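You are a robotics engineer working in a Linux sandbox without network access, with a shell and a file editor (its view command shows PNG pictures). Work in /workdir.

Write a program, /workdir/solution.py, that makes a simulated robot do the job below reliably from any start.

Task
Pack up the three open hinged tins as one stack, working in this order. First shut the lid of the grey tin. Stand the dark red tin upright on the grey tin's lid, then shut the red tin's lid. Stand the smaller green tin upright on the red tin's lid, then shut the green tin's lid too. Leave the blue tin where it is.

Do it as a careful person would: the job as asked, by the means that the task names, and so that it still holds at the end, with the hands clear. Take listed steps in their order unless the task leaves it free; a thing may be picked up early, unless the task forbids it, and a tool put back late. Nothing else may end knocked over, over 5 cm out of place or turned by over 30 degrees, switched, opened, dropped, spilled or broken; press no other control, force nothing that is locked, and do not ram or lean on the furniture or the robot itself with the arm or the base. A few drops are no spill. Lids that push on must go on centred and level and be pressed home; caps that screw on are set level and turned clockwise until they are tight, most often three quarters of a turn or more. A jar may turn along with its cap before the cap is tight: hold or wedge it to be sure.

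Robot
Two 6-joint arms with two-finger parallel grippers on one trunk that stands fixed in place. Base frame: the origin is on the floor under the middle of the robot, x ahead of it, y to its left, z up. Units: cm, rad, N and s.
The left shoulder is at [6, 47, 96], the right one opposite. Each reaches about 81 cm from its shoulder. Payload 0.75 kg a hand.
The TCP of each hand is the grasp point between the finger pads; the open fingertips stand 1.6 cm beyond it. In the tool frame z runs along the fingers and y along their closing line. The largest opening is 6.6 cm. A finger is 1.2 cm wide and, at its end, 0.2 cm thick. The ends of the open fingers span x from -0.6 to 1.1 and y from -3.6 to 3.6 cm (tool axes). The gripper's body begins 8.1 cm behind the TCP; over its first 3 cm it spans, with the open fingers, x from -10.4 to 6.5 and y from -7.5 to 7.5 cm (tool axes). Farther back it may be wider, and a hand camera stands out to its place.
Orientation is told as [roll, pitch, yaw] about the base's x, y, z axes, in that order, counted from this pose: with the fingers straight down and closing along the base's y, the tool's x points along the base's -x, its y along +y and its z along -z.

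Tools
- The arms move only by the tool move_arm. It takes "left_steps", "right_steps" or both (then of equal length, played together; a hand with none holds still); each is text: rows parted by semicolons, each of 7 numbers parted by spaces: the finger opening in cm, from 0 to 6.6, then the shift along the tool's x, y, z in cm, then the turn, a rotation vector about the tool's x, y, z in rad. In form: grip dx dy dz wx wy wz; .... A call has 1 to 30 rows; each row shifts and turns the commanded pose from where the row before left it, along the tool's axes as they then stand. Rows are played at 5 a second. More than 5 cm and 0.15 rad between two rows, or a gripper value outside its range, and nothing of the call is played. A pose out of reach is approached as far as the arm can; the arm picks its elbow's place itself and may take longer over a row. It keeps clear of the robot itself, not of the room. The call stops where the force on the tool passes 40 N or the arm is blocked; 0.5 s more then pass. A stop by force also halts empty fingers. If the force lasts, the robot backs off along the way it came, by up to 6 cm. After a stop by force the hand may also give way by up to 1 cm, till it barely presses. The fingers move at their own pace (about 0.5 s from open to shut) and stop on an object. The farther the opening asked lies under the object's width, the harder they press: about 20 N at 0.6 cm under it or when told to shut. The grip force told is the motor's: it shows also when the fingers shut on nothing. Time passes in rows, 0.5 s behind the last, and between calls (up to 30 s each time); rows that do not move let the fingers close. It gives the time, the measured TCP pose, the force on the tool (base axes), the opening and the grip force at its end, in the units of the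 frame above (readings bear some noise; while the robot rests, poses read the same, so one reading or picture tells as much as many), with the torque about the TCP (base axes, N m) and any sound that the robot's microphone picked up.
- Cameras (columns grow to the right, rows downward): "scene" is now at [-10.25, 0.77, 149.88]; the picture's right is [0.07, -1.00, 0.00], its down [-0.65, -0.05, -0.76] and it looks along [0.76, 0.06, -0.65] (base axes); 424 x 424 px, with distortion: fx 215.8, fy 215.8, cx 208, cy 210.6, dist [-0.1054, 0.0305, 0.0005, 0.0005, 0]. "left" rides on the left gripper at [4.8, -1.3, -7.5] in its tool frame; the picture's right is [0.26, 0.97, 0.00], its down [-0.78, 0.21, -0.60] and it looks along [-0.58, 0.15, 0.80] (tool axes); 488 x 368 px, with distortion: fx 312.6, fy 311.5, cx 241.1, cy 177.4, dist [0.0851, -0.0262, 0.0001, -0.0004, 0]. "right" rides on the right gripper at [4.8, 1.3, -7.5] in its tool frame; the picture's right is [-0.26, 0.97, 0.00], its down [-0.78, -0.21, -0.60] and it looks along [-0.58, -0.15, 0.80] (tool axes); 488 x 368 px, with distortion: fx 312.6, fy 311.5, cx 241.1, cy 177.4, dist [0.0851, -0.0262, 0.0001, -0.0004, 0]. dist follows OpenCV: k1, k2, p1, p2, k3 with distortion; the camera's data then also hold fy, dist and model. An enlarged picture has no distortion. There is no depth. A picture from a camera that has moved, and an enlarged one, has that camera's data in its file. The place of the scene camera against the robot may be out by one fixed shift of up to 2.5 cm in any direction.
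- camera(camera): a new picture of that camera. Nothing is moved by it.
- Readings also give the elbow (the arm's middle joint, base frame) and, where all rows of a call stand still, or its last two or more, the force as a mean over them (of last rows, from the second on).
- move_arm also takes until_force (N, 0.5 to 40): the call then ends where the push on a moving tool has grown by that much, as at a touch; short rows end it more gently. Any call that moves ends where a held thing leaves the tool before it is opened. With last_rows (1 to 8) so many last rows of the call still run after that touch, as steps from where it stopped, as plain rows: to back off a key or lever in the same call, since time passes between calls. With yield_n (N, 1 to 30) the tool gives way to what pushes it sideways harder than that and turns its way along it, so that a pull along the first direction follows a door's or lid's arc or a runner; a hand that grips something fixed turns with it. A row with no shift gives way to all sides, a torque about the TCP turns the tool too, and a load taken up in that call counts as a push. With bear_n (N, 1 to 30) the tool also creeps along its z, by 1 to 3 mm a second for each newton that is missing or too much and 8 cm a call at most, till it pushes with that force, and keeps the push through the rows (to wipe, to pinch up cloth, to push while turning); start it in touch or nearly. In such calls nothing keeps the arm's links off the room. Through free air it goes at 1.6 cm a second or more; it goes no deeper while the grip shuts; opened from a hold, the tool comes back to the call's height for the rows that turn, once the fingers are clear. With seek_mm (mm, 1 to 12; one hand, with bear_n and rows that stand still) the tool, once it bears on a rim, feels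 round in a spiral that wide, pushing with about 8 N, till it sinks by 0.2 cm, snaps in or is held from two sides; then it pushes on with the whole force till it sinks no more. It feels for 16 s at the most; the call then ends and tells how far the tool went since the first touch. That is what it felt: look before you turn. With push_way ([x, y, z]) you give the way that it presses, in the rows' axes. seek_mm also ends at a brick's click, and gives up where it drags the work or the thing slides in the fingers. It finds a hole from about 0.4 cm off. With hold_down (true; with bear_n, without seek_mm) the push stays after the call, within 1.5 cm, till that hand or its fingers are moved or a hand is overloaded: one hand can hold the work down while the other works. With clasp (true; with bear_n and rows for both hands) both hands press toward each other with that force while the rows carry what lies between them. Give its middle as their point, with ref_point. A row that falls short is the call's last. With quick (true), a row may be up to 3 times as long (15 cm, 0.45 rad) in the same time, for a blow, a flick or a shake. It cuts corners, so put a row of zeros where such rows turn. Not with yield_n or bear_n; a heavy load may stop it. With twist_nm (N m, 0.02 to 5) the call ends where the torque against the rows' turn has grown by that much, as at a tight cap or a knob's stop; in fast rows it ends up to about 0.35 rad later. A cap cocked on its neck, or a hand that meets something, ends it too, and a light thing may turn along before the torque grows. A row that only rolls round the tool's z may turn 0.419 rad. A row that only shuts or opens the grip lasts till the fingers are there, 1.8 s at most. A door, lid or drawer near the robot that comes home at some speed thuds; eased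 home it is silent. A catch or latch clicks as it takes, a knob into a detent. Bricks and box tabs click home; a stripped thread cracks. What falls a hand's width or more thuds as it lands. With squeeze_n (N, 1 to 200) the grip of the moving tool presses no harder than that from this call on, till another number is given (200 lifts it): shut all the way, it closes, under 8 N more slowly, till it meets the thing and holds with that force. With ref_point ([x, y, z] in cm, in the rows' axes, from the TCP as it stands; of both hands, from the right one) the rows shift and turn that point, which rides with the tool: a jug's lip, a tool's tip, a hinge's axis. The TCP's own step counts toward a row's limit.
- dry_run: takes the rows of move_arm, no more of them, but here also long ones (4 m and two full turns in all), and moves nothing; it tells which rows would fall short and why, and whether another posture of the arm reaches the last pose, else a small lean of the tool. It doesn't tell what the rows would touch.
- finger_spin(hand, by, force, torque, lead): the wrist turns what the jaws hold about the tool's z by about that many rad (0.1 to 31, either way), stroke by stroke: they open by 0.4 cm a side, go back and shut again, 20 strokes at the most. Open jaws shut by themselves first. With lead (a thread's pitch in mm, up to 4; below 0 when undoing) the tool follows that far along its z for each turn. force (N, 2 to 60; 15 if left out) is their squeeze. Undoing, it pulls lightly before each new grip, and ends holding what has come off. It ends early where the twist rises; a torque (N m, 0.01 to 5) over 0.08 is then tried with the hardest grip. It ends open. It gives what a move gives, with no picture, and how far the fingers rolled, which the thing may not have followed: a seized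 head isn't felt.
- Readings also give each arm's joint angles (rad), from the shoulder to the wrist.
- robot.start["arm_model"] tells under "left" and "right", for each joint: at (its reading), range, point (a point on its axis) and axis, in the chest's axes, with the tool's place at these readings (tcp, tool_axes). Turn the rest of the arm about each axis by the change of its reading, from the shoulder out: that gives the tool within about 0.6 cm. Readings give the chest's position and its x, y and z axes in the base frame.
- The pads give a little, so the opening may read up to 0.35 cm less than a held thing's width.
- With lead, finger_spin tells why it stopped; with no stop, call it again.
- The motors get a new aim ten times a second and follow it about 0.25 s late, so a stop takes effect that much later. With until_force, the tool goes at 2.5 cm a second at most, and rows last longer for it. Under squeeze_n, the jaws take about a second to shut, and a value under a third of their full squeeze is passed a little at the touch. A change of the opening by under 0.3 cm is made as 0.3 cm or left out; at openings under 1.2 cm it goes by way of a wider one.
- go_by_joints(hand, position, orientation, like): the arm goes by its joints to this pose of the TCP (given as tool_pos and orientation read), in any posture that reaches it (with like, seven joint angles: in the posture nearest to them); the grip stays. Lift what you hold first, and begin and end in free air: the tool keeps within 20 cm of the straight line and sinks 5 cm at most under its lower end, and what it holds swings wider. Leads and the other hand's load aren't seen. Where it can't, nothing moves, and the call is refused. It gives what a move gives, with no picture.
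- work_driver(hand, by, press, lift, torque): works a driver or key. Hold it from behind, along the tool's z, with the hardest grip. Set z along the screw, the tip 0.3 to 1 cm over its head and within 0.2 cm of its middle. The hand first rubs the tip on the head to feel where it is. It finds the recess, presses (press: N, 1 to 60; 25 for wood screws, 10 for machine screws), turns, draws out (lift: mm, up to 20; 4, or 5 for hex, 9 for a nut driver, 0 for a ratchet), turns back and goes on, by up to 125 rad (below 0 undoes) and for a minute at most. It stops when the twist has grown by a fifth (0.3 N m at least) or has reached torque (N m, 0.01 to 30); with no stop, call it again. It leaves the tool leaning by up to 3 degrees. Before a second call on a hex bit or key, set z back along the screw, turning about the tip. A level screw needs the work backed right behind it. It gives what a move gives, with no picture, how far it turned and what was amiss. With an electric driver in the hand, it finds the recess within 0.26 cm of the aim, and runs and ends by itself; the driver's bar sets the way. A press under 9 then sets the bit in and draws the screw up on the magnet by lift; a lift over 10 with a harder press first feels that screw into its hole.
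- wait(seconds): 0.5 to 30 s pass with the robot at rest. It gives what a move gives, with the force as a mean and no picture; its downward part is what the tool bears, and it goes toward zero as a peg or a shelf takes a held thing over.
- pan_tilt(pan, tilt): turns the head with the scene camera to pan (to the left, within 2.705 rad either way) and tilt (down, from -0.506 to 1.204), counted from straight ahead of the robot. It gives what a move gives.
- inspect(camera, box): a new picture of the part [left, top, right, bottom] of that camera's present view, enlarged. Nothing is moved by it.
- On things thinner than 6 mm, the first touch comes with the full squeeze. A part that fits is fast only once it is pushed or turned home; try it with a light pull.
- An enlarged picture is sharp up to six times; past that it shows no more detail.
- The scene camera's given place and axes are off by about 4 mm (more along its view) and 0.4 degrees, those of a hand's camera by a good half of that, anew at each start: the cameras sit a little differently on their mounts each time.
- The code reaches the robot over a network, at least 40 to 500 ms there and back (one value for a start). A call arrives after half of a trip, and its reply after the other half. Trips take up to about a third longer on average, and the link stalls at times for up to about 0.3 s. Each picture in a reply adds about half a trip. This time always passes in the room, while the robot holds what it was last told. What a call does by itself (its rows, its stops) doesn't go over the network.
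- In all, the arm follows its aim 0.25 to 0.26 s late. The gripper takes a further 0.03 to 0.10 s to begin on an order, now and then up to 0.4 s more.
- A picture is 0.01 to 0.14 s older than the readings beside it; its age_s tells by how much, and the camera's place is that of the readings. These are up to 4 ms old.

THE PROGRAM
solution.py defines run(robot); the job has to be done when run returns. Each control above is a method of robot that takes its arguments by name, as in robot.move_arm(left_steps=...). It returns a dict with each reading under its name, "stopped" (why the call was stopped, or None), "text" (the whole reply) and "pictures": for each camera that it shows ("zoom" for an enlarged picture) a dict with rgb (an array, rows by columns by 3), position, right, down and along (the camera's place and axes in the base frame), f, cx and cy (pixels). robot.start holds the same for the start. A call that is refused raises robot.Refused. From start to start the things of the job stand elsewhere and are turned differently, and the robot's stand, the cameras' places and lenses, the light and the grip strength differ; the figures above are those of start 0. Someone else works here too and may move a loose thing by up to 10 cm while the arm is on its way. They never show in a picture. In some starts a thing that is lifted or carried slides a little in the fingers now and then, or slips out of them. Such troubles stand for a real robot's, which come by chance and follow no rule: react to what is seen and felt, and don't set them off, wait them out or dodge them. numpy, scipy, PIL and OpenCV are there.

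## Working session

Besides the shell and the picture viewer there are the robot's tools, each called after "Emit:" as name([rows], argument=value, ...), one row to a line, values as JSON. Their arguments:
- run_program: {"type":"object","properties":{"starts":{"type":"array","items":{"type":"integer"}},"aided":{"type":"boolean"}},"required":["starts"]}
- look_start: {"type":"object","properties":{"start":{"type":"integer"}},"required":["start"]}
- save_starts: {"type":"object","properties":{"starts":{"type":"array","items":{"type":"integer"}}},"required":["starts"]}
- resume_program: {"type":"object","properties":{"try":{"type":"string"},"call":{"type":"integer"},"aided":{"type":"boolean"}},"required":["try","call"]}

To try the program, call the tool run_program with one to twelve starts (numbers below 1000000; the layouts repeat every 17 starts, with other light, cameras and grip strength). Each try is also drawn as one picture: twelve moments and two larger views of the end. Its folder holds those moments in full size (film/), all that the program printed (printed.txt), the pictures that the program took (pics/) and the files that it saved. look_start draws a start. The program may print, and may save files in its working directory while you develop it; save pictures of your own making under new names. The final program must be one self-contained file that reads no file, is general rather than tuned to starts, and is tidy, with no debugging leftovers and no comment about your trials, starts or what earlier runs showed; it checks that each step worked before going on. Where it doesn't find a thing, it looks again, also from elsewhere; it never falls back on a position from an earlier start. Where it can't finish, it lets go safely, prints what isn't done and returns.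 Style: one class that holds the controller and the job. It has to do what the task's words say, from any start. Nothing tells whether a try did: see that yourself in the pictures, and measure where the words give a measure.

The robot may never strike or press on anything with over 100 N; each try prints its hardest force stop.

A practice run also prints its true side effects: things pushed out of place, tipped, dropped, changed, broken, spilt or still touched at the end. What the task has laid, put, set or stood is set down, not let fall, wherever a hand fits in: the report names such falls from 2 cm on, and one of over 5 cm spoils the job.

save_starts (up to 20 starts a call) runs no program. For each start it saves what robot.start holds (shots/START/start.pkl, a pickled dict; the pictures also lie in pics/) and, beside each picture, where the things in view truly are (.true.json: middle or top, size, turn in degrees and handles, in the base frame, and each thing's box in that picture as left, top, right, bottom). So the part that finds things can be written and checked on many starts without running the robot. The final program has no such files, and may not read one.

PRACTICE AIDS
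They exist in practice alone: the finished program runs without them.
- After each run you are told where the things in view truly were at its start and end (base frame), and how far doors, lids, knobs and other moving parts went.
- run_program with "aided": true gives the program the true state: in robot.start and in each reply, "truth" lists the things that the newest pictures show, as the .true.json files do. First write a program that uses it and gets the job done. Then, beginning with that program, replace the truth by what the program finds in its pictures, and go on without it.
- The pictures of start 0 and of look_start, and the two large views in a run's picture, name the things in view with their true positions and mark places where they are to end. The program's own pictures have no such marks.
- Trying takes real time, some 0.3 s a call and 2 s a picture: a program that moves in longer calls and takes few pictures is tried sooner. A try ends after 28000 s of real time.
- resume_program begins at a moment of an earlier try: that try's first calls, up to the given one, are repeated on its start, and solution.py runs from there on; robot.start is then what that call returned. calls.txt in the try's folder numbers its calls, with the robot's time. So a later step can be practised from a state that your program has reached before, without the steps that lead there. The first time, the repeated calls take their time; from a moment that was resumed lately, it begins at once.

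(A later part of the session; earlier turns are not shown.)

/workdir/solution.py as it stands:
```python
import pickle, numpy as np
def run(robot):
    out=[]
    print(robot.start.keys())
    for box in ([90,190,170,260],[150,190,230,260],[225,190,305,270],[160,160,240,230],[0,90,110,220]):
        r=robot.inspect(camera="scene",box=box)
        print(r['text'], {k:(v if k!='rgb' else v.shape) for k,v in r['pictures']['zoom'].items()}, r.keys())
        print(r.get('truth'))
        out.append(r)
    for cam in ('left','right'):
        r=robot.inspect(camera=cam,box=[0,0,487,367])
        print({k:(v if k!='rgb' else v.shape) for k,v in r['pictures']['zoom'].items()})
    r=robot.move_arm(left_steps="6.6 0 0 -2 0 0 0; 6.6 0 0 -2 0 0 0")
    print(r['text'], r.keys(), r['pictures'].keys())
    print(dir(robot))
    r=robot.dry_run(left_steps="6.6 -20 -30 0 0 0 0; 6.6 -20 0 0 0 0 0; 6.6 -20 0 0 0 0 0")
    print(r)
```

```bash
cd /workdir; ls -R runs; cat runs/002_start0/calls.txt; cut -c1-600 runs/002_start0/printed.txt | tail -60
```

```text
runs:
002_start0

runs/002_start0:
calls.txt
film
film.png
pics
printed.txt
solution.py

runs/002_start0/film:
00_0s.png
01_0s.png
02_0s.png
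03_0s.png
04_0s.png
05_0s.png
06_5s.png
07_5s.png
08_5s.png
09_5s.png
10_5s.png
11_5s.png

runs/002_start0/pics:
000_left.json
000_left.png
000_right.json
000_right.png
000_scene.json
000_scene.png
001_zoom.json
001_zoom.png
002_zoom.json
002_zoom.png
003_zoom.json
003_zoom.png
004_zoom.json
004_zoom.png
005_zoom.json
005_zoom.png
006_zoom.json
006_zoom.png
007_zoom.json
007_zoom.png
1 0.2 s inspect
2 0.7 s inspect
3 1.2 s inspect
4 1.6 s inspect
5 2.1 s inspect
6 2.6 s inspect
7 3.0 s inspect
8 4.4 s move_arm
9 4.8 s dry_run
dict_keys(['stopped', 'text', 'time_s', 'left_tool_pos', 'left_orientation', 'left_force', 'left_wrist_torque', 'left_gripper_width', 'left_gripper_force', 'left_joint angles', 'left_elbow', 'right_tool_pos', 'right_orientation', 'right_force', 'right_wrist_torque', 'right_gripper_width', 'right_gripper_force', 'right_joint angles', 'right_elbow', 'chest position', 'chest axes', 'head pan, tilt', 'truth', 'pictures', 'arm_model'])
5.03 times; it has an f, cx and cy of its own {'position': array([-10.25,   0.77, 149.88]), 'right': array([ 0.0733, -0.9973,  0.    ]), 'down': array([-0.6456, -0.0475, -0.7622]), 'along': array([ 0.7601,  0.0559, -0.6474]), 'f': 1085.6, 'cx': 615.8, 'cy': 136.7, 'age_s': 0.031, 'rgb': (424, 424, 3)} dict_keys(['stopped', 'text', '5.03 times; it has an f, cx and cy of its own', 'truth', 'pictures'])
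[{'name': 'pocket change tin lid', 'centre': [34.6, 10.0, 101.4], 'handles': [[33.0, 10.0, 106.3]], 'moves': 'turns', 'axis': [0.0, -1.0, 0.0], 'pivot': [36.4, 10.0, 97.0], 'now': 108.0, 'shut_open': [0.0, 108.0]}, {'name': 'mending tin', 'centre': [38.9, 28.0, 94.2], 'size': [15.0, 9.0, 5.5], 'yaw': 90.0, 'tilt': 0, 'foot_top_z': [91.4, 96.9]}, {'name': 'mending tin lid', 'centre': [32.6, 28.0, 101.4], 'handles': [[31.0, 28.0, 106.3]], 'moves': 'turns', 'axis': [0.0, -1.0, 0.0], 'pivot': [34.4, 28.0, 97.0], 'now': 108.0, 'shut_open': [0.0, 108.0]}, {'name': 'plant label tin', 'centre': [36.0,
5.24 times; it has an f, cx and cy of its own {'position': array([-10.25,   0.77, 149.88]), 'right': array([ 0.0733, -0.9973,  0.    ]), 'down': array([-0.6456, -0.0475, -0.7622]), 'along': array([ 0.7601,  0.0559, -0.6474]), 'f': 1130.7, 'cx': 308.0, 'cy': 135.2, 'age_s': 0.023, 'rgb': (424, 424, 3)} dict_keys(['stopped', 'text', '5.24 times; it has an f, cx and cy of its own', 'truth', 'pictures'])
[{'name': 'pocket change tin lid', 'centre': [34.6, 10.0, 101.4], 'handles': [[33.0, 10.0, 106.3]], 'moves': 'turns', 'axis': [0.0, -1.0, 0.0], 'pivot': [36.4, 10.0, 97.0], 'now': 108.0, 'shut_open': [0.0, 108.0]}, {'name': 'mending tin', 'centre': [38.9, 28.0, 94.2], 'size': [15.0, 9.0, 5.5], 'yaw': 90.0, 'tilt': 0, 'foot_top_z': [91.4, 96.9]}, {'name': 'mending tin lid', 'centre': [32.6, 28.0, 101.4], 'handles': [[31.0, 28.0, 106.3]], 'moves': 'turns', 'axis': [0.0, -1.0, 0.0], 'pivot': [34.4, 28.0, 97.0], 'now': 108.0, 'shut_open': [0.0, 108.0]}, {'name': 'plant label tin', 'centre': [36.0,
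5.13 times; it has an f, cx and cy of its own {'position': array([-10.25,   0.77, 149.88]), 'right': array([ 0.0733, -0.9973,  0.    ]), 'down': array([-0.6456, -0.0475, -0.7622]), 'along': array([ 0.7601,  0.0559, -0.6474]), 'f': 1107.1, 'cx': -87.5, 'cy': 109.4, 'age_s': 0.039, 'rgb': (424, 424, 3)} dict_keys(['stopped', 'text', '5.13 times; it has an f, cx and cy of its own', 'truth', 'pictures'])
[{'name': 'pocket change tin lid', 'centre': [34.6, 10.0, 101.4], 'handles': [[33.0, 10.0, 106.3]], 'moves': 'turns', 'axis': [0.0, -1.0, 0.0], 'pivot': [36.4, 10.0, 97.0], 'now': 108.0, 'shut_open': [0.0, 108.0]}, {'name': 'mending tin', 'centre': [38.9, 28.0, 94.2], 'size': [15.0, 9.0, 5.5], 'yaw': 90.0, 'tilt': 0, 'foot_top_z': [91.4, 96.9]}, {'name': 'mending tin lid', 'centre': [32.6, 28.0, 101.4], 'handles': [[31.0, 28.0, 106.3]], 'moves': 'turns', 'axis': [0.0, -1.0, 0.0], 'pivot': [34.4, 28.0, 97.0], 'now': 108.0, 'shut_open': [0.0, 108.0]}, {'name': 'plant label tin', 'centre': [36.0,
5.25 times; it has an f, cx and cy of its own {'position': array([-10.25,   0.77, 149.88]), 'right': array([ 0.0733, -0.9973,  0.    ]), 'down': array([-0.6456, -0.0475, -0.7622]), 'along': array([ 0.7601,  0.0559, -0.6474]), 'f': 1131.9, 'cx': 254.7, 'cy': 295.1, 'age_s': 0.024, 'rgb': (424, 424, 3)} dict_keys(['stopped', 'text', '5.25 times; it has an f, cx and cy of its own', 'truth', 'pictures'])
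[{'name': 'pocket change tin lid', 'centre': [34.6, 10.0, 101.4], 'handles': [[33.0, 10.0, 106.3]], 'moves': 'turns', 'axis': [0.0, -1.0, 0.0], 'pivot': [36.4, 10.0, 97.0], 'now': 108.0, 'shut_open': [0.0, 108.0]}, {'name': 'mending tin', 'centre': [38.9, 28.0, 94.2], 'size': [15.0, 9.0, 5.5], 'yaw': 90.0, 'tilt': 0, 'foot_top_z': [91.4, 96.9]}, {'name': 'mending tin lid', 'centre': [32.6, 28.0, 101.4], 'handles': [[31.0, 28.0, 106.3]], 'moves': 'turns', 'axis': [0.0, -1.0, 0.0], 'pivot': [34.4, 28.0, 97.0], 'now': 108.0, 'shut_open': [0.0, 108.0]}, {'name': 'plant label tin', 'centre': [36.0,
2.97 times; it has an f, cx and cy of its own {'position': array([-10.25,   0.77, 149.88]), 'right': array([ 0.0733, -0.9973,  0.    ]), 'down': array([-0.6456, -0.0475, -0.7622]), 'along': array([ 0.7601,  0.0559, -0.6474]), 'f': 640.3, 'cx': 700.3, 'cy': 394.0, 'age_s': 0.04, 'rgb': (424, 424, 3)} dict_keys(['stopped', 'text', '2.97 times; it has an f, cx and cy of its own', 'truth', 'pictures'])
[{'name': 'pocket change tin lid', 'centre': [34.6, 10.0, 101.4], 'handles': [[33.0, 10.0, 106.3]], 'moves': 'turns', 'axis': [0.0, -1.0, 0.0], 'pivot': [36.4, 10.0, 97.0], 'now': 108.0, 'shut_open': [0.0, 108.0]}, {'name': 'mending tin', 'centre': [38.9, 28.0, 94.2], 'size': [15.0, 9.0, 5.5], 'yaw': 90.0, 'tilt': 0, 'foot_top_z': [91.4, 96.9]}, {'name': 'mending tin lid', 'centre': [32.6, 28.0, 101.4], 'handles': [[31.0, 28.0, 106.3]], 'moves': 'turns', 'axis': [0.0, -1.0, 0.0], 'pivot': [34.4, 28.0, 97.0], 'now': 108.0, 'shut_open': [0.0, 108.0]}, {'name': 'plant label tin', 'centre': [36.0,
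{'position': array([ 25.17,  45.65, 123.28]), 'right': array([-0.2583,  0.9661,  0.0023]), 'down': array([0.7769, 0.2064, 0.5948]), 'along': array([ 0.5742,  0.1554, -0.8039]), 'f': 324.1, 'cx': 241.5, 'cy': 180.3, 'age_s': 0.039, 'rgb': (372, 488, 3)}
{'position': array([ 25.3 , -45.6 , 123.54]), 'right': array([ 2.589e-01,  9.659e-01, -2.000e-04]), 'down': array([ 0.7785, -0.2085,  0.592 ]), 'along': array([ 0.5718, -0.1535, -0.806 ]), 'f': 324.1, 'cx': 241.5, 'cy': 180.3, 'age_s': 0.029, 'rgb': (372, 488, 3)}
time_s: 4.4
left_tool_pos: [29.82, 46.93, 119.78]
left_orientation: [0.002, 0.002, 0.0]
left_force: [-9.9, 1.0, -13.7]
left_wrist_torque: [-0.03, -0.31, -0.06]
left_gripper_width: 6.6
left_gripper_force: 0.1
left_joint angles: [0.005, -0.295, 0.0, 1.407, -0.002, 2.033, 0.003]
left_elbow: [3.0, 47.01, 126.4]
right_tool_pos: [30.05, -46.97, 115.83]
right_orientation: [0.002, 0.005, -0.004]
right_force: [-1.3, 0.0, -1.6]
right_wrist_torque: [-0.03, -0.23, -0.06]
right_gripper_width: 6.6
right_gripper_force: 0.0
right_joint angles: [-0.002, -0.337, 0.0, 1.585, 0.002, 1.901, 0.002]
right_elbow: [1.71, -47.01, 126.32]
left joints allow a turn about the tool's z of: [2.967, -2.967]
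chest position: [0.01, 0.01, 96.0]
chest axes: [[1.0, 0.0, 0.0], [0.0, 1.0, 0.0], [0.0, 0.0, 1.0]]
head pan, tilt: [0.073, 0.703] dict_keys(['stopped', 'text', 'time_s', 'left_tool_pos', 'left_orientation', 'left_force', 'left_wrist_torque', 'left_gripper_width', 'left_gripper_force', 'left_joint angles', 'left_elbow', 'right_tool_pos', 'right_orientation', 'right_force', 'right_wrist_torque', 'right_gripper_width', 'right_gripper_force', 'right_joint angles', 'right_elbow', "left joints allow a turn about the tool's z of", 'chest position', 'chest axes', 'head pan, tilt', 'truth', 'pictures']) dict_keys([])
['Refused', '__class__', '__delattr__', '__dict__', '__dir__', '__doc__', '__eq__', '__firstlineno__', '__format__', '__ge__', '__getattr__', '__getattribute__', '__getstate__', '__gt__', '__hash__', '__init__', '__init_subclass__', '__le__', '__lt__', '__module__', '__ne__', '__new__', '__reduce__', '__reduce_ex__', '__repr__', '__setattr__', '__sizeof__', '__static_attributes__', '__str__', '__subclasshook__', '__weakref__', '_answer', '_n', 'start']
{'stopped': None, 'text': 'left hand would fall short: row 1, 2, 3 (row 1: joint 5 at its end (1 is at the shoulder); short by 14.7 cm and 0.0 rad; no clear posture reaches the last pose from here)', 'left hand would fall short': 'row 1, 2, 3 (row 1: joint 5 at its end (1 is at the shoulder); short by 14.7 cm and 0.0 rad; no clear posture reaches the last pose from here)', 'truth': [{'name': 'pocket change tin lid', 'centre': [34.6, 10.0, 101.4], 'handles': [[33.0, 10.0, 106.3]], 'moves': 'turns', 'axis': [0.0, -1.0, 0.0], 'pivot': [36.4, 10.0, 97.0], 'now': 108.0, 'shut_open': [0.0, 108.0]}, 
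```

```bash
cd /workdir; cat > mont.py <<'E'
import sys,cv2,numpy as np
def mont(files,out,cols=3,scale=1.0):
    ims=[cv2.imread(f) if isinstance(f,str) else f for f in files]
    h=max(i.shape[0] for i in ims); w=max(i.shape[1] for i in ims)
    ims=[cv2.copyMakeBorder(i,0,h-i.shape[0],0,w-i.shape[1],cv2.BORDER_CONSTANT) for i in ims]
    while len(ims)%cols: ims.append(ims[0]*0)
    m=np.vstack([np.hstack(ims[r:r+cols]) for r in range(0,len(ims),cols)])
    if scale!=1: m=cv2.resize(m,None,fx=scale,fy=scale,interpolation=cv2.INTER_AREA if scale<1 else cv2.INTER_CUBIC)
    cv2.imwrite(out,m)
if __name__=='__main__':
    mont(sys.argv[4:],sys.argv[1],int(sys.argv[2]),float(sys.argv[3]))
E
python3 mont.py pics/m.png 3 1.2 runs/002_start0/pics/00[1-6]_zoom.png
```

```text
(no output)
```

View /workdir/pics/m.png

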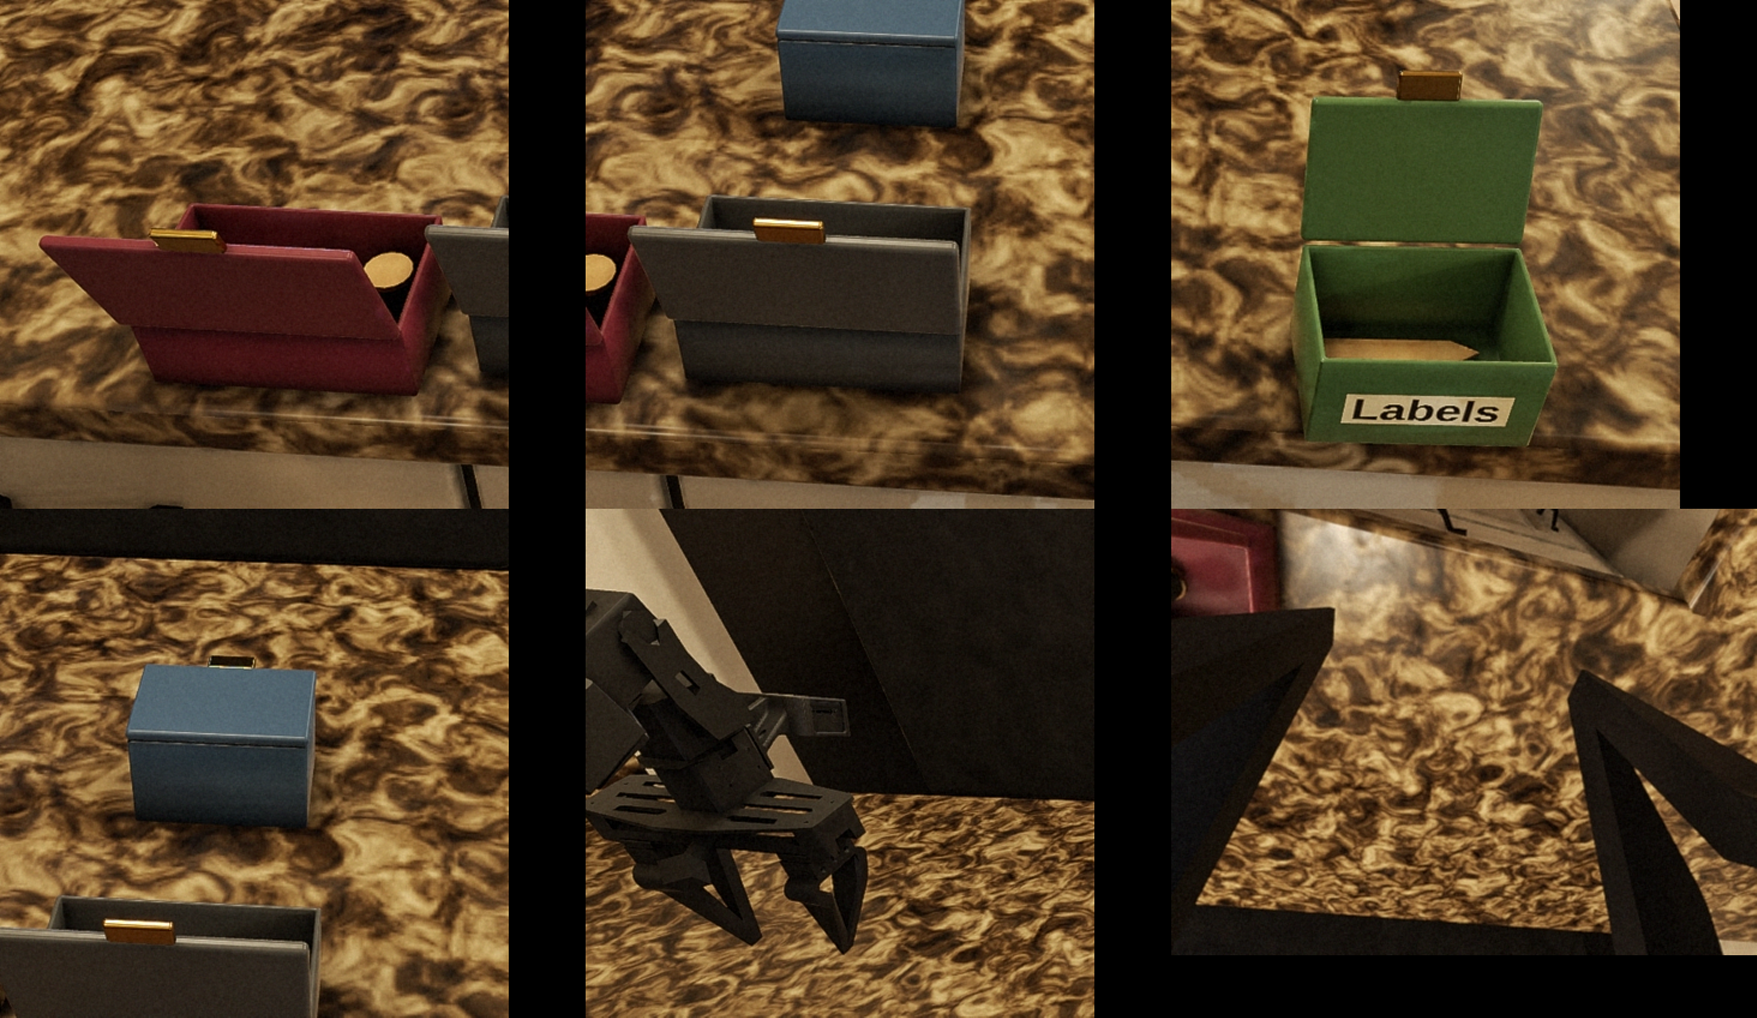

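View /workdir/runs/002_start0/film.png

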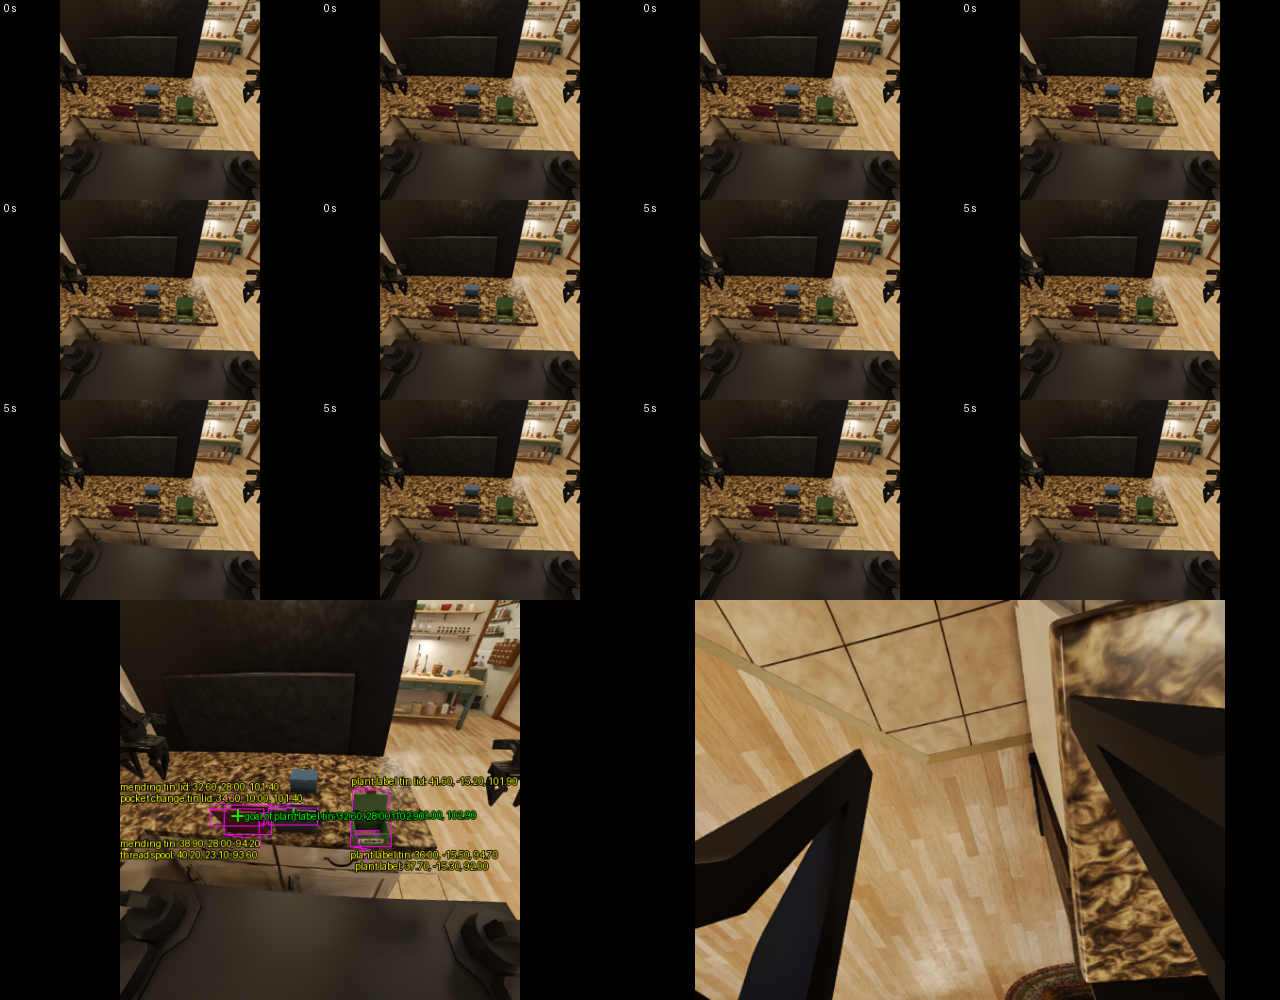

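```bash
mkdir -p /workdir/dev; cd /workdir; cat > dev/geo.py <<'E'
import numpy as np, json, cv2, pickle
from scipy.spatial.transform import Rotation as Rot
def loadpic(png):
    p=json.load(open(png[:-4]+'.json'))
    for k in ('position','right','down','along','dist'):
        if k in p: p[k]=np.array(p[k],float)
    p['rgb']=cv2.imread(png)[...,::-1].copy()
    return p
def proj(p,P):
    d=np.asarray(P,float)-p['position']
    z=d@p['along']; x=d@p['right']/z; y=d@p['down']/z
    if 'dist' in p:
        k1,k2,p1,p2,k3=p['dist']; r=x*x+y*y; g=1+k1*r+k2*r*r+k3*r**3
        x,y=x*g+2*p1*x*y+p2*(r+2*x*x), y*g+p1*(r+2*y*y)+2*p2*x*y
    return np.stack([p['f']*x+p['cx'],p.get('fy',p['f'])*y+p['cy']],-1)
E
cat > dev/t1.py <<'E'
from geo import *
import itertools
for s in range(17):
    d=pickle.load(open(f'/workdir/shots/{s}/start.pkl','rb'))
    p=d['pictures']['scene']
    t=json.load(open(f'/workdir/shots/{s}/pics/000_scene.true.json'))
    out=[]
    for th in t['things']:
        if th['name'] in('mending tin','plant label tin') and 'box' in th:
            c=np.array(list(itertools.product([-.5,.5],repeat=3)))*th['size']
            P=Rot.from_euler('z',th['yaw'],degrees=True).apply(c)+th['centre']
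            u=proj(p,P)
            out.append(np.round(np.r_[u.min(0),u.max(0)]-th['box'],1))
    print(s,*out)
E
cd dev; python3 t1.py
```

```text
0 [3.7 4.8 5.6 5.9] [3.8 6.3 3.7 5.2]
1 [-0.2 -2.6 -0.3 -1.6] [-0.5 -0.7 -0.2 -2.1]
2 [-0.2  1.5  0.5  0.5] [-0.9  0.8 -1.3  1.5]
3 [3.  2.4 3.7 3.1] [3.2 3.1 2.8 3.8]
4 [2.1 4.4 2.5 5.4] [1.5 4.6 1.8 4.4]
5 [ 0.  -0.   0.7  0.2] [-2.9  0.3 -2.5 -0.3]
6 [-0.   5.6  1.1  6. ] [-0.9  6.8 -0.8  6.9]
7 [ 0.2  2.1 -0.1  2. ] [-1.5  2.1 -2.7  1.1]
8 [-3.4 -0.1 -3.7 -0.4] [-5.3  0.3 -6.9 -1.3]
9 [1.4 3.3 2.3 3.4] [2.5 3.4 1.9 3.7]
10 [1.5 0.9 1.6 0.8] [-0.7  1.1 -1.   0.9]
11 [-4.7  2.  -4.4  2. ] [-5.7  1.9 -6.7  2.4]
12 [ 3.5 -1.5  3.4 -1.4] [ 1.8 -2.6  0.2 -3.1]
13 [-3.8  0.8 -3.2  0.7] [-5.3  1.7 -4.8  2.3]
14 [-0.2  2.9  1.7  4.2] [0.9 4.7 1.1 4.7]
15 [-1.1  3.4 -0.7  2.6] [-1.6  1.5 -1.7  1.9]
16 [-0.6 -0.5 -1.6  0.2] [-3.1  0.  -4.8 -0.1]
```

```bash
cd /workdir; cat > dev/base.py <<'E'
import numpy as np, pickle
from scipy.spatial.transform import Rotation as Rot
DOWN=np.diag([-1.,1.,-1.])
def unit(v):
    v=np.asarray(v,float); return v/np.linalg.norm(v)
def rv(v): return Rot.from_rotvec(v).as_matrix()
class B:
    def __init__(s,robot):
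        s.robot=robot; s.r=dict(robot.start); s.grip={'left':6.6,'right':6.6}; s.log=[]
    def call(s,name,**k):
        r=getattr(s.robot,name)(**k)
        s.r.update(r)
        if r.get('pictures'):
            s.log.append({a:b for a,b in s.r.items() if a!='arm_model'})
        return r
    def pose(s,h):
        return np.array(s.r[h+'_tool_pos']), Rot.from_euler('xyz',s.r[h+'_orientation']).as_matrix()@DOWN
    def rows(s,h,way,step=3.0,turn=0.12):
        p,R=s.pose(h); out=[]
        for q,Q in way:
            w=Rot.from_matrix(R.T@Q).as_rotvec()
            n=max(1,int(np.ceil(max(np.linalg.norm(q-p)/step,np.linalg.norm(w)/turn))))
            for i in range(n):
                out.append([s.grip[h],*((R@rv(w*i/n)).T@(q-p)/n),*(w/n)])
            p,R=q,Q
        return out
    def play(s,h,rows,**k):
        for i in range(0,len(rows),30):
            r=s.call('move_arm',**{h+'_steps':'; '.join(' '.join('%.4f'%v for v in row) for row in rows[i:i+30])},**k)
            if r['stopped']: print('STOP',r['stopped']); break
        return r
    def go(s,h,q,Q=None,step=3.0,turn=0.12,**k):
        if Q is None: Q=s.pose(h)[1]
        q=np.array(q,float)
        r=s.play(h,s.rows(h,[(q,Q)],step,turn),**k)
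        p,R=s.pose(h)
        print('go',h,q.round(2),'err',(p-q).round(2),np.degrees(Rot.from_matrix(R@Q.T).as_rotvec()).round(1),'F',r[h+'_force'],'t',r['time_s'],[l for l in r['text'].split('\n') if 'sound' in l or 'hear' in l or 'short' in l])
        return r
    def jaw(s,h,w,**k):
        s.grip[h]=w
        r=s.play(h,[[w,0,0,0,0,0,0]]*2,**k)
        print('jaw',w,r[h+'_gripper_width'],r[h+'_gripper_force'])
    def th(s,name):
        for t in s.r['truth']:
            if t['name']==name: return t
    def zoom(s,P,half=14):
        p=s.robot.start['pictures']['scene']
        d=np.array(P)-p['position']; z=d@p['along']
        x=d@p['right']/z; y=d@p['down']/z; g=1+p['dist'][0]*(x*x+y*y)
        u,v=p['f']*x*g+p['cx'],p['f']*y*g+p['cy']; r=half*p['f']/z
        return s.call('inspect',camera='scene',box=[int(u-r),int(v-r),int(u+r),int(v+r)])
    def save(s): pickle.dump(s.log,open('log.pkl','wb'))
def frame(z,y):
    z=unit(z); y=unit(np.array(y,float)-z*(z@y)); return np.column_stack([np.cross(y,z),y,z])
E
cat > dev/e1.py <<'E'
def run(robot):
    b=B(robot); h='left'
    L=b.th('pocket change tin lid'); piv=np.array(L['pivot'])
    b.go(h,[30,35,120])
    az=np.arctan2(piv[1]-47,piv[0]-6)
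    Q=rv([0,0,az])@rv([0,-0.5,0])@DOWN
    b.go(h,piv+[-12,6,24],Q); b.go(h,piv+[-12,6,24],Q)
    b.call('camera',camera=h)
    b.go(h,piv+[-8,3,17],Q); b.call('camera',camera=h)
    b.jaw(h,0); b.call('camera',camera=h)
    b.go(h,piv+[-8,0,9],Q); b.go(h,piv+[-8,0,9],Q); b.call('camera',camera=h)
    for x in (-5,-4,-3,-2,-1,0,1,2,3):
        r=b.go(h,piv+[x,0,9],Q,step=0.5)
        b.zoom(piv+[0,0,4])
        print(x,b.th('pocket change tin lid'),b.th('pocket change tin'))
    print(r['text'])
    b.go(h,piv+[-6,0,20],Q); b.jaw(h,6.6); b.call('camera',camera=h)
    b.zoom(piv+[0,0,4])
    b.save()
E
cat dev/base.py dev/e1.py > solution.py
```

```text
(no output)
```

Emit:
run_program(starts=[0], aided=true)

```text
start 0: the program ran to its end; ended at 34 s after 33 calls; force stops 0; side effects: none; picture: runs/003_start0/film.png
truly, at the start (base frame, cm): pocket change tin lid middle [34.6, 10.0, 101.4], turned to 108.0 degrees (shut 0.0, open 108.0); mending tin middle [38.9, 28.0, 94.2], turned 90.0 degrees; mending tin lid middle [32.6, 28.0, 101.4], turned to 108.0 degrees (shut 0.0, open 108.0); plant label tin middle [36.0, -15.5, 94.7], turned -87.0 degrees; plant label tin lid middle [41.6, -15.2, 101.9], turned to 108.0 degrees (shut 0.0, open 108.0); thread spool middle [40.2, 27.4, 93.6], turned 83.0 degrees; thread spool middle [40.2, 23.1, 93.6], turned 97.0 degrees; plant label middle [37.7, -15.3, 92.0], turned -87.0 degrees; pocket change tin middle [40.9, 10.0, 94.2], turned 90.0 degrees
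truly, at the end (base frame, cm): pocket change tin lid middle [38.4, 10.0, 101.3], turned to 61.3 degrees (shut 0.0, open 108.0); mending tin middle [38.9, 28.0, 94.2], turned 90.0 degrees; mending tin lid middle [32.6, 28.0, 101.4], turned to 108.0 degrees (shut 0.0, open 108.0); plant label tin middle [36.0, -15.5, 94.7], turned -87.0 degrees; plant label tin lid middle [41.6, -15.2, 101.9], turned to 108.0 degrees (shut 0.0, open 108.0); pocket change tin middle [40.9, 10.0, 94.2], turned 90.0 degrees; thread spool middle [40.2, 23.1, 93.6], turned 97.0 degrees; plant label middle [33.7, -15.5, 92.0], turned -88.0 degrees; plant label middle [35.7, -15.4, 92.0], turned -87.0 degrees; plant label middle [37.7, -15.3, 92.0], turned -87.0 degrees; flower bulb tin lid middle [63.1, 10.0, 98.4], turned to -0.0 degrees (shut 0.0, open 108.0); flower bulb tin middle [62.9, 10.0, 94.7], turned 90.0 degrees
truly, parts that move: pocket change tin lid turns from 0 (shut) to 108 (open) degrees: 108 at the start, 61.3 to 108 on the way, 61.3 at the end; mending tin lid turns from 0 (shut) to 108 (open) degrees: 108 at the start, 108 to 108 on the way, 108 at the end; plant label tin lid turns from 0 (shut) to 108 (open) degrees: 108 at the start, 108 to 108 on the way, 108 at the end; flower bulb tin lid turns from 0 (shut) to 108 (open) degrees: -0 at the start, -0 to -0 on the way, -0 at the end; food box cabinet drawer slides from 0 (shut) to 392 (open) mm: 0 at the start, 0 to 0 on the way, 0 at the end
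, 'pivot': [36.4, 10.0, 97.0], 'now': 80.1, 'shut_open': [0.0, 108.0]} {'name': 'pocket change tin', 'centre': [40.9, 10.0, 94.2], 'size': [15.0, 9.0, 5.5], 'yaw': 90.0, 'tilt': 0, 'foot_top_z': [91.4, 96.9]}
go left [ 37.4  10.  106. ] err [ 0.07 -0.04  0.  ] [-0.  -0.3  0.1] F [-12.0, 11.9, -8.5] t 25.7 []
1 {'name': 'pocket change tin lid', 'centre': [37.5, 10.0, 101.6], 'handles': [[39.0, 10.0, 106.6]], 'moves': 'turns', 'axis': [0.0, -1.0, 0.0], 'pivot': [36.4, 10.0, 97.0], 'now': 73.0, 'shut_open': [0.0, 108.0]} {'name': 'pocket change tin', 'centre': [40.9, 10.0, 94.2], 'size': [15.0, 9.0, 5.5], 'yaw': 90.0, 'tilt': 0, 'foot_top_z': [91.4, 96.9]}
go left [ 38.4  10.  106. ] err [ 0.03 -0.05  0.05] [-0.3  0.3  0. ] F [-12.2, 12.3, -8.7] t 27.4 []
2 {'name': 'pocket change tin lid', 'centre': [37.9, 10.0, 101.5], 'handles': [[40.0, 10.0, 106.3]], 'moves': 'turns', 'axis': [0.0, -1.0, 0.0], 'pivot': [36.4, 10.0, 97.0], 'now': 66.8, 'shut_open': [0.0, 108.0]} {'name': 'pocket change tin', 'centre': [40.9, 10.0, 94.2], 'size': [15.0, 9.0, 5.5], 'yaw': 90.0, 'tilt': 0, 'foot_top_z': [91.4, 96.9]}
go left [ 39.4  10.  106. ] err [-0.09 -0.02 -0.05] [-0.   0.1  0.1] F [-13.6, 12.3, -7.4] t 29.0 []
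3 {'name': 'pocket change tin lid', 'centre': [38.4, 10.0, 101.3], 'handles': [[40.8, 10.0, 105.9]], 'moves': 'turns', 'axis': [0.0, -1.0, 0.0], 'pivot': [36.4, 10.0, 97.0], 'now': 61.3, 'shut_open': [0.0, 108.0]} {'name': 'pocket change tin', 'centre': [40.9, 10.0, 94.2], 'size': [15.0, 9.0, 5.5], 'yaw': 90.0, 'tilt': 0, 'foot_top_z': [91.4, 96.9]}
time_s: 29.0
left_tool_pos: [39.31, 9.98, 105.95]
left_orientation: [-0.002, -0.499, -0.881]
left_force: [-13.6, 12.3, -7.4]
left_wrist_torque: [-0.35, -0.14, 0.06]
left_gripper_width: 0.0
left_gripper_force: 14.9
left_joint angles: [0.827, 0.147, 0.0, 1.468, 0.031, 1.03, -0.065]
left_elbow: [12.99, 39.4, 124.8]
right_tool_pos: [30.03, -46.97, 115.84]
right_orientation: [0.002, 0.009, -0.003]
right_force: [0.1, 0.0, -0.6]
right_wrist_torque: [-0.03, -0.05, 0.02]
right_gripper_width: 6.6
right_gripper_force: 0.0
right_joint angles: [-0.002, -0.335, 0.0, 1.583, 0.003, 1.902, 0.002]
right_elbow: [1.71, -47.01, 126.32]
left joints allow a turn about the tool's z of: [2.967, -3.142]
chest position: [0.01, 0.01, 96.0]
chest axes: [[1.0, 0.0, 0.0], [0.0, 1.0, 0.0], [0.0, 0.0, 1.0]]
head pan, tilt: [0.073, 0.703]
go left [ 30.4  10.  117. ] err [ 0.56 -0.62 -1.69] [ 1.8  0.8 -0. ] F [0.7, -0.5, -8.6] t 31.3 []
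jaw 6.6 6.6 0.2
```

```bash
cd /workdir; grep -E "^(go|jaw|STOP)" runs/003_start0/printed.txt; grep -o "^-*[0-9] \|'now': [0-9.]*" runs/003_start0/printed.txt | tr '\n' ' '; ls runs/003_start0 runs/003_start0/pics | grep -v json; python3 mont.py pics/m.png 3 1 runs/003_start0/pics/0[01][1-9]_left.png $(ls runs/003_start0/pics/*zoom.png | tail -2| head -1)
```

```text
go left [ 30.  35. 120.] err [-0.19  0.18 -0.13] [ 0.2 -0.1 -0.1] F [-9.6, 5.9, -14.8] t 1.7 []
go left [ 24.4  16.  121. ] err [-0.1   0.17  0.41] [ 0.1 -0.2  0.6] F [-0.9, 2.0, 3.3] t 4.3 []
go left [ 24.4  16.  121. ] err [ 0.01 -0.24  0.15] [ 0.  -0.1 -0.5] F [-1.0, -2.1, 9.3] t 5.5 []
go left [ 28.4  13.  114. ] err [-0.01 -0.17  0.04] [-0.4 -0.1 -0. ] F [0.1, -1.9, 6.8] t 7.4 []
jaw 0 0.0 14.8
go left [ 28.4  10.  106. ] err [ 0.1   0.1  -0.02] [ 0.  -0.1  0.3] F [0.7, -0.2, 8.0] t 11.3 []
go left [ 28.4  10.  106. ] err [ 0.06  0.06 -0.36] [ 0.4  0.1 -0. ] F [-4.2, 8.0, -3.6] t 12.3 []
go left [ 31.4  10.  106. ] err [-0.29 -0.01 -0.14] [ 0.6  0.2 -0.4] F [-9.0, 11.7, -7.2] t 14.8 []
go left [ 32.4  10.  106. ] err [-0.12  0.09 -0.11] [0.  0.3 0. ] F [-9.6, 12.1, -4.9] t 16.7 []
go left [ 33.4  10.  106. ] err [ 0.03 -0.05  0.1 ] [-0.2 -0.1  0.1] F [-10.5, 11.4, -6.2] t 18.7 []
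go left [ 34.4  10.  106. ] err [ 0.08 -0.06  0.05] [-0.2 -0.3  0.2] F [-10.9, 12.3, -6.1] t 20.3 []
go left [ 35.4  10.  106. ] err [ 0.03 -0.03  0.03] [-0.   0.3  0. ] F [-10.0, 12.6, -8.5] t 22.1 []
go left [ 36.4  10.  106. ] err [-0.03  0.06 -0.09] [ 0.2 -0.1 -0.5] F [-12.1, 11.9, -7.7] t 23.8 []
go left [ 37.4  10.  106. ] err [ 0.07 -0.04  0.  ] [-0.  -0.3  0.1] F [-12.0, 11.9, -8.5] t 25.7 []
go left [ 38.4  10.  106. ] err [ 0.03 -0.05  0.05] [-0.3  0.3  0. ] F [-12.2, 12.3, -8.7] t 27.4 []
go left [ 39.4  10.  106. ] err [-0.09 -0.02 -0.05] [-0.   0.1  0.1] F [-13.6, 12.3, -7.4] t 29.0 []
go left [ 30.4  10.  117. ] err [ 0.56 -0.62 -1.69] [ 1.8  0.8 -0. ] F [0.7, -0.5, -8.6] t 31.3 []
jaw 6.6 6.6 0.2
-5  'now': 108.0 -4  'now': 104.9 -3  'now': 98.2 -2  'now': 92.3 -1  'now': 86.9 0  'now': 80.1 1  'now': 73.0 2  'now': 66.8 3  'now': 61.3 runs/003_start0:
calls.txt
film
film.png
log.pkl
pics
printed.txt
solution.py

runs/003_start0/pics:
000_left.png
000_right.png
000_scene.png
005_left.png
007_left.png
009_left.png
013_left.png
015_zoom.png
018_zoom.png
020_zoom.png
022_zoom.png
025_zoom.png
027_zoom.png
029_zoom.png
032_zoom.png
034_zoom.png
038_left.png
039_zoom.png
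```

View /workdir/pics/m.png

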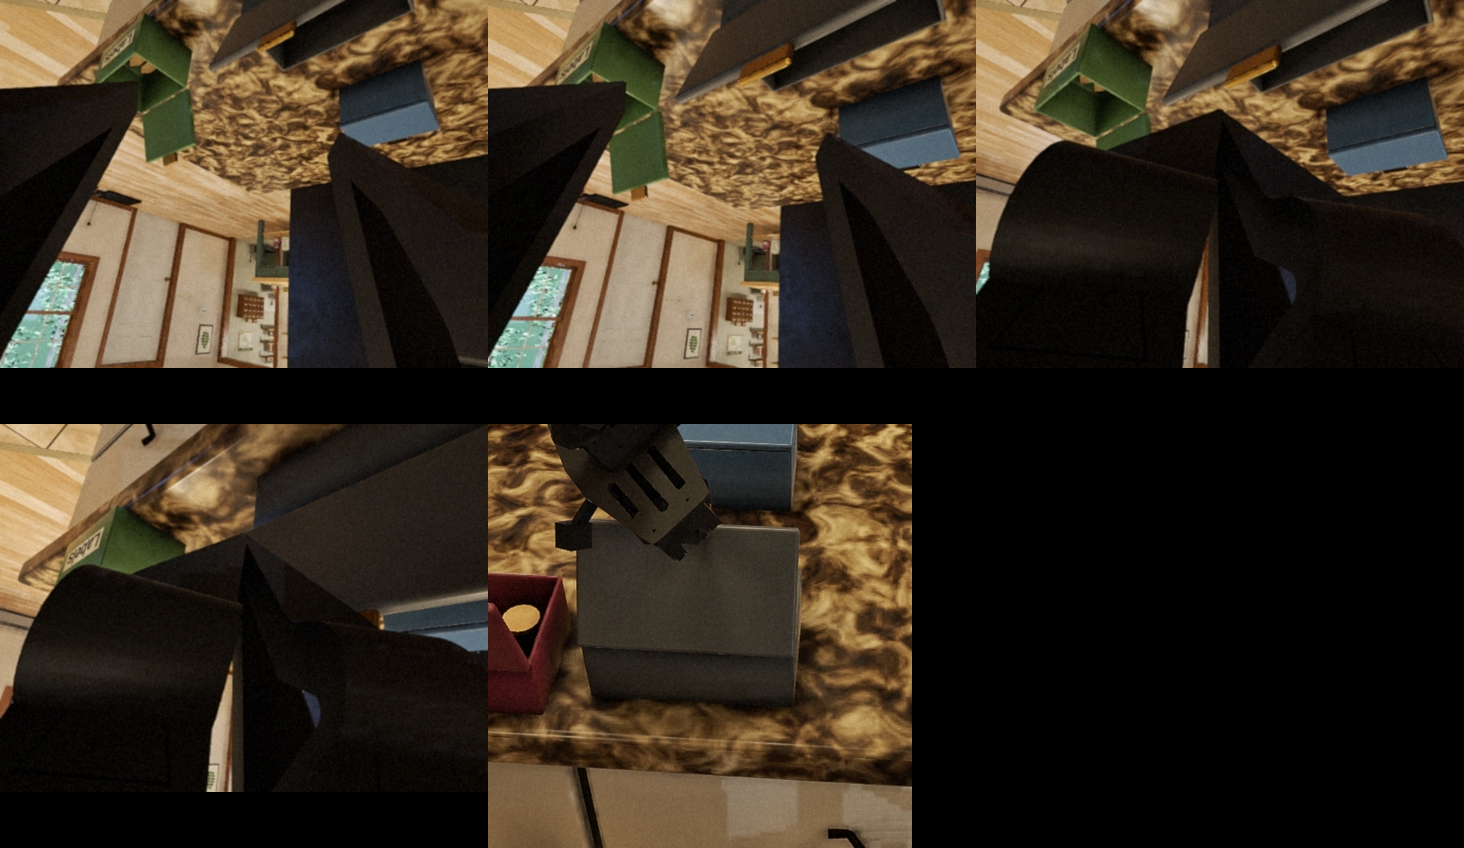

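```bash
cd /workdir; cat > dev/e2.py <<'E'
def run(robot):
    b=B(robot); h='left'
    L=b.th('pocket change tin lid'); piv=np.array(L['pivot'])
    rp=np.array(b.th('mending tin lid')['pivot'])
    def st(P,tag=''):
        b.zoom(P)
        print('  ##',tag,[(t['name'][:14],t['centre'],t.get('now',t.get('yaw')),t.get('tilt')) for t in b.r['truth'] if t['name'][:3] in ('men','poc','thr')])
    az=np.arctan2(piv[1]-47,piv[0]-6)
    Q=rv([0,0,az])@rv([0,-0.5,0])@DOWN
    b.go(h,piv+[-9,3,20],Q); b.jaw(h,0)
    tip=lambda P: P-1.6*Q[:,2]
    def arc(a,n=1.0,u=7.5):
        a=np.radians(a); return piv+u*np.array([np.cos(a),0,np.sin(a)])+n*np.array([-np.sin(a),0,np.cos(a)])
    b.go(h,tip(arc(108,3.5)),Q)
    for a in (100,80,60,45,30,20,10,5,0,-4):
        b.go(h,tip(arc(a)),Q,step=1)
        if a<50: st(piv+[2,0,2],a)
    b.go(h,tip(arc(0))+[0,0,18],Q); b.jaw(h,6.6); st(piv+[2,0,2],'shut')
    # lid grip on red
    a=np.radians(108); u=np.array([np.cos(a),0,np.sin(a)]); n=np.array([-np.sin(a),0,np.cos(a)])
    t=0.4
    Q=frame(-u*np.cos(t)+np.array([0,-1,0])*np.sin(t),-n)
    G=rp+7*u+0.3*n+[0,3.5,0]
    b.go(h,G-10*Q[:,2]+6*Q[:,0],Q); b.call('camera',camera=h)
    b.go(h,G-7*Q[:,2],Q); b.call('camera',camera=h)
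    b.go(h,G,Q,step=1.5); b.go(h,G,Q); b.call('camera',camera=h); st(G,'pre')
    b.jaw(h,0); st(G,'closed'); b.call('camera',camera=h)
    b.go(h,G+[0,0,4],Q,step=1); st(G,'lifted')
    b.call('wait',seconds=5); st(G,'waited')
    b.go(h,G,Q,step=1); st(G,'down'); b.jaw(h,6.6); b.go(h,G-8*Q[:,2],Q); st(G,'released')
    # wall grip
    T=b.th('mending tin'); c=np.array(T['centre'])
    Q=frame([0,-np.sin(t),-np.cos(t)],[1,0,0])
    G=c+[4.35,2,2.4]
    b.go(h,G+[0,6,20],Q); b.jaw(h,2.6)
    b.go(h,G-6*Q[:,2],Q);b.call('camera',camera=h)
    b.go(h,G,Q,step=1.5); b.go(h,G,Q); b.call('camera',camera=h); st(G,'pre')
    b.jaw(h,0); st(G,'closed'); b.call('camera',camera=h)
    b.go(h,G+[0,0,4],Q,step=1); st(G,'lifted')
    b.call('wait',seconds=5); st(G,'waited')
    b.go(h,G,Q,step=1); st(G,'down'); b.jaw(h,2.6); b.go(h,G-8*Q[:,2],Q); st(G,'released')
    b.save()
E
cat dev/base.py dev/e2.py > solution.py
```

```text
(no output)
```

Emit:
run_program(starts=[0], aided=true)

```text
start 0: the program ran to its end; ended at 80 s after 63 calls; force stops 0; side effects: none; picture: runs/004_start0/film.png
truly, at the start (base frame, cm): pocket change tin lid middle [34.6, 10.0, 101.4], turned to 108.0 degrees (shut 0.0, open 108.0); mending tin middle [38.9, 28.0, 94.2], turned 90.0 degrees; mending tin lid middle [32.6, 28.0, 101.4], turned to 108.0 degrees (shut 0.0, open 108.0); plant label tin middle [36.0, -15.5, 94.7], turned -87.0 degrees; plant label tin lid middle [41.6, -15.2, 101.9], turned to 108.0 degrees (shut 0.0, open 108.0); thread spool middle [40.2, 27.4, 93.6], turned 83.0 degrees; thread spool middle [40.2, 23.1, 93.6], turned 97.0 degrees; plant label middle [37.7, -15.3, 92.0], turned -87.0 degrees; pocket change tin middle [40.9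, 10.0, 94.2], turned 90.0 degrees
truly, at the end (base frame, cm): pocket change tin lid middle [41.1, 10.0, 97.4], turned to -0.0 degrees (shut 0.0, open 108.0); mending tin middle [39.9, 27.9, 94.2], turned 88.0 degrees; mending tin lid middle [34.0, 28.1, 101.5], turned to 103.2 degrees (shut 0.0, open 108.0); plant label tin middle [36.0, -15.5, 94.7], turned -87.0 degrees; plant label tin lid middle [41.6, -15.2, 101.9], turned to 108.0 degrees (shut 0.0, open 108.0); thread spool middle [41.2, 27.2, 93.6], turned 81.0 degrees; thread spool middle [41.0, 22.9, 93.6], turned 95.0 degrees; pocket change tin middle [40.9, 10.0, 94.2], turned 90.0 degrees; pan cabinet drawer middle [53.5, 44.0, 77.0], slid to 0.0 (shut 0.0, open 39.2); flower bulb tin lid middle [63.1, 10.0, 98.4], turned to -0.0 degrees (shut 0.0, open 108.0); flower bulb tin middle [62.9, 10.0, 94.7], turned 90.0 degrees; plant label middle [37.7, -15.3, 92.0], turned -87.0 degrees
truly, parts that move: pocket change tin lid turns from 0 (shut) to 108 (open) degrees: 108 at the start, -0 to 108 on the way, -0 at the end; mending tin lid turns from 0 (shut) to 108 (open) degrees: 108 at the start, 103.2 to 108 on the way, 103.2 at the end; plant label tin lid turns from 0 (shut) to 108 (open) degrees: 108 at the start, 108 to 108 on the way, 108 at the end; flower bulb tin lid turns from 0 (shut) to 108 (open) degrees: -0 at the start, -0 to -0 on the way, -0 at the end; food box cabinet drawer slides from 0 (shut) to 392 (open) mm: 0 at the start, 0 to 0 on the way, 0 at the end; pan cabinet drawer slides from 0 (shut) to 392 (open) mm: 0 at the start, 0 to 0 on the way, 0 at the end
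 55.7 []
jaw 2.6 2.58 0.1
go left [ 43.95  32.14 102.13] err [0.17 0.13 0.16] [-0.   0.1  0.5] F [5.1, 0.4, 6.2] t 59.1 []
go left [43.95 29.8  96.6 ] err [-0.03 -0.11  0.3 ] [ 0.2 -0.6  0.1] F [2.2, 0.0, 7.3] t 61.4 []
go left [43.95 29.8  96.6 ] err [-0.01 -0.15 -0.19] [-0.2  0.1 -0.3] F [-6.9, 1.3, 1.7] t 62.5 []
  ## pre [('pocket change ', [41.1, 10.0, 97.4], -0.0, None), ('mending tin', [39.6, 27.8, 94.2], 88.0, 0), ('mending tin li', [33.5, 28.0, 101.4], 106.1, None), ('thread spool', [40.9, 27.1, 93.6], 82.0, 0), ('thread spool', [40.8, 22.8, 93.6], 95.0, 0), ('pocket change ', [40.9, 10.0, 94.2], 90.0, 0)]
jaw 0 0.27 20.5
  ## closed [('pocket change ', [41.1, 10.0, 97.4], -0.0, None), ('mending tin', [39.4, 27.8, 94.2], 88.0, 0), ('mending tin li', [33.2, 28.0, 101.4], 106.3, None), ('thread spool', [40.8, 27.1, 93.6], 82.0, 0), ('thread spool', [40.6, 22.8, 93.6], 95.0, 0), ('pocket change ', [40.9, 10.0, 94.2], 90.0, 0)]
go left [ 43.95  29.8  100.6 ] err [-0.04  0.17 -1.99] [ 0.9  2.5 -0.4] F [0.5, -0.2, -11.7] t 67.8 []
  ## lifted [('pocket change ', [41.1, 10.0, 97.4], -0.0, None), ('mending tin', [39.4, 28.1, 96.3], 88.0, 2), ('mending tin li', [33.2, 28.2, 103.4], 106.5, None), ('thread spool', [40.8, 27.5, 95.7], 82.0, 2), ('thread spool', [40.7, 23.2, 95.7], 95.0, 2), ('pocket change ', [40.9, 10.0, 94.2], 90.0, 0)]
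  ## waited [('pocket change ', [41.1, 10.0, 97.4], -0.0, None), ('mending tin', [39.5, 28.1, 96.5], 88.0, 2), ('mending tin li', [33.2, 28.1, 103.6], 106.6, None), ('thread spool', [40.9, 27.4, 96.0], 82.0, 2), ('thread spool', [40.8, 23.2, 95.9], 95.0, 2), ('pocket change ', [40.9, 10.0, 94.2], 90.0, 0)]
go left [43.95 29.8  96.6 ] err [ 0.18 -0.04  0.36] [-0.2 -0.2 -0.3] F [16.9, -4.5, 1.3] t 76.0 []
  ## down [('pocket change ', [41.1, 10.0, 97.4], -0.0, None), ('mending tin', [39.7, 27.9, 94.5], 88.0, 4), ('mending tin li', [33.1, 28.1, 101.3], 106.7, None), ('thread spool', [41.1, 27.2, 94.0], 82.0, 4), ('thread spool', [41.0, 22.9, 94.0], 95.0, 4), ('pocket change ', [40.9, 10.0, 94.2], 90.0, 0)]
jaw 2.6 2.56 0.0
go left [ 43.95  32.92 103.97] err [-0.26 -0.11 -0.63] [-0.2  0.6  0.1] F [0.7, -0.8, -8.9] t 79.3 []
  ## released [('pocket change ', [41.1, 10.0, 97.4], -0.0, None), ('mending tin', [39.9, 27.9, 94.2], 88.0, 0), ('mending tin li', [34.0, 28.1, 101.5], 103.2, None), ('thread spool', [41.2, 27.2, 93.6], 81.0, 0), ('thread spool', [41.0, 22.9, 93.6], 95.0, 0), ('pocket change ', [40.9, 10.0, 94.2], 90.0, 0)]
```

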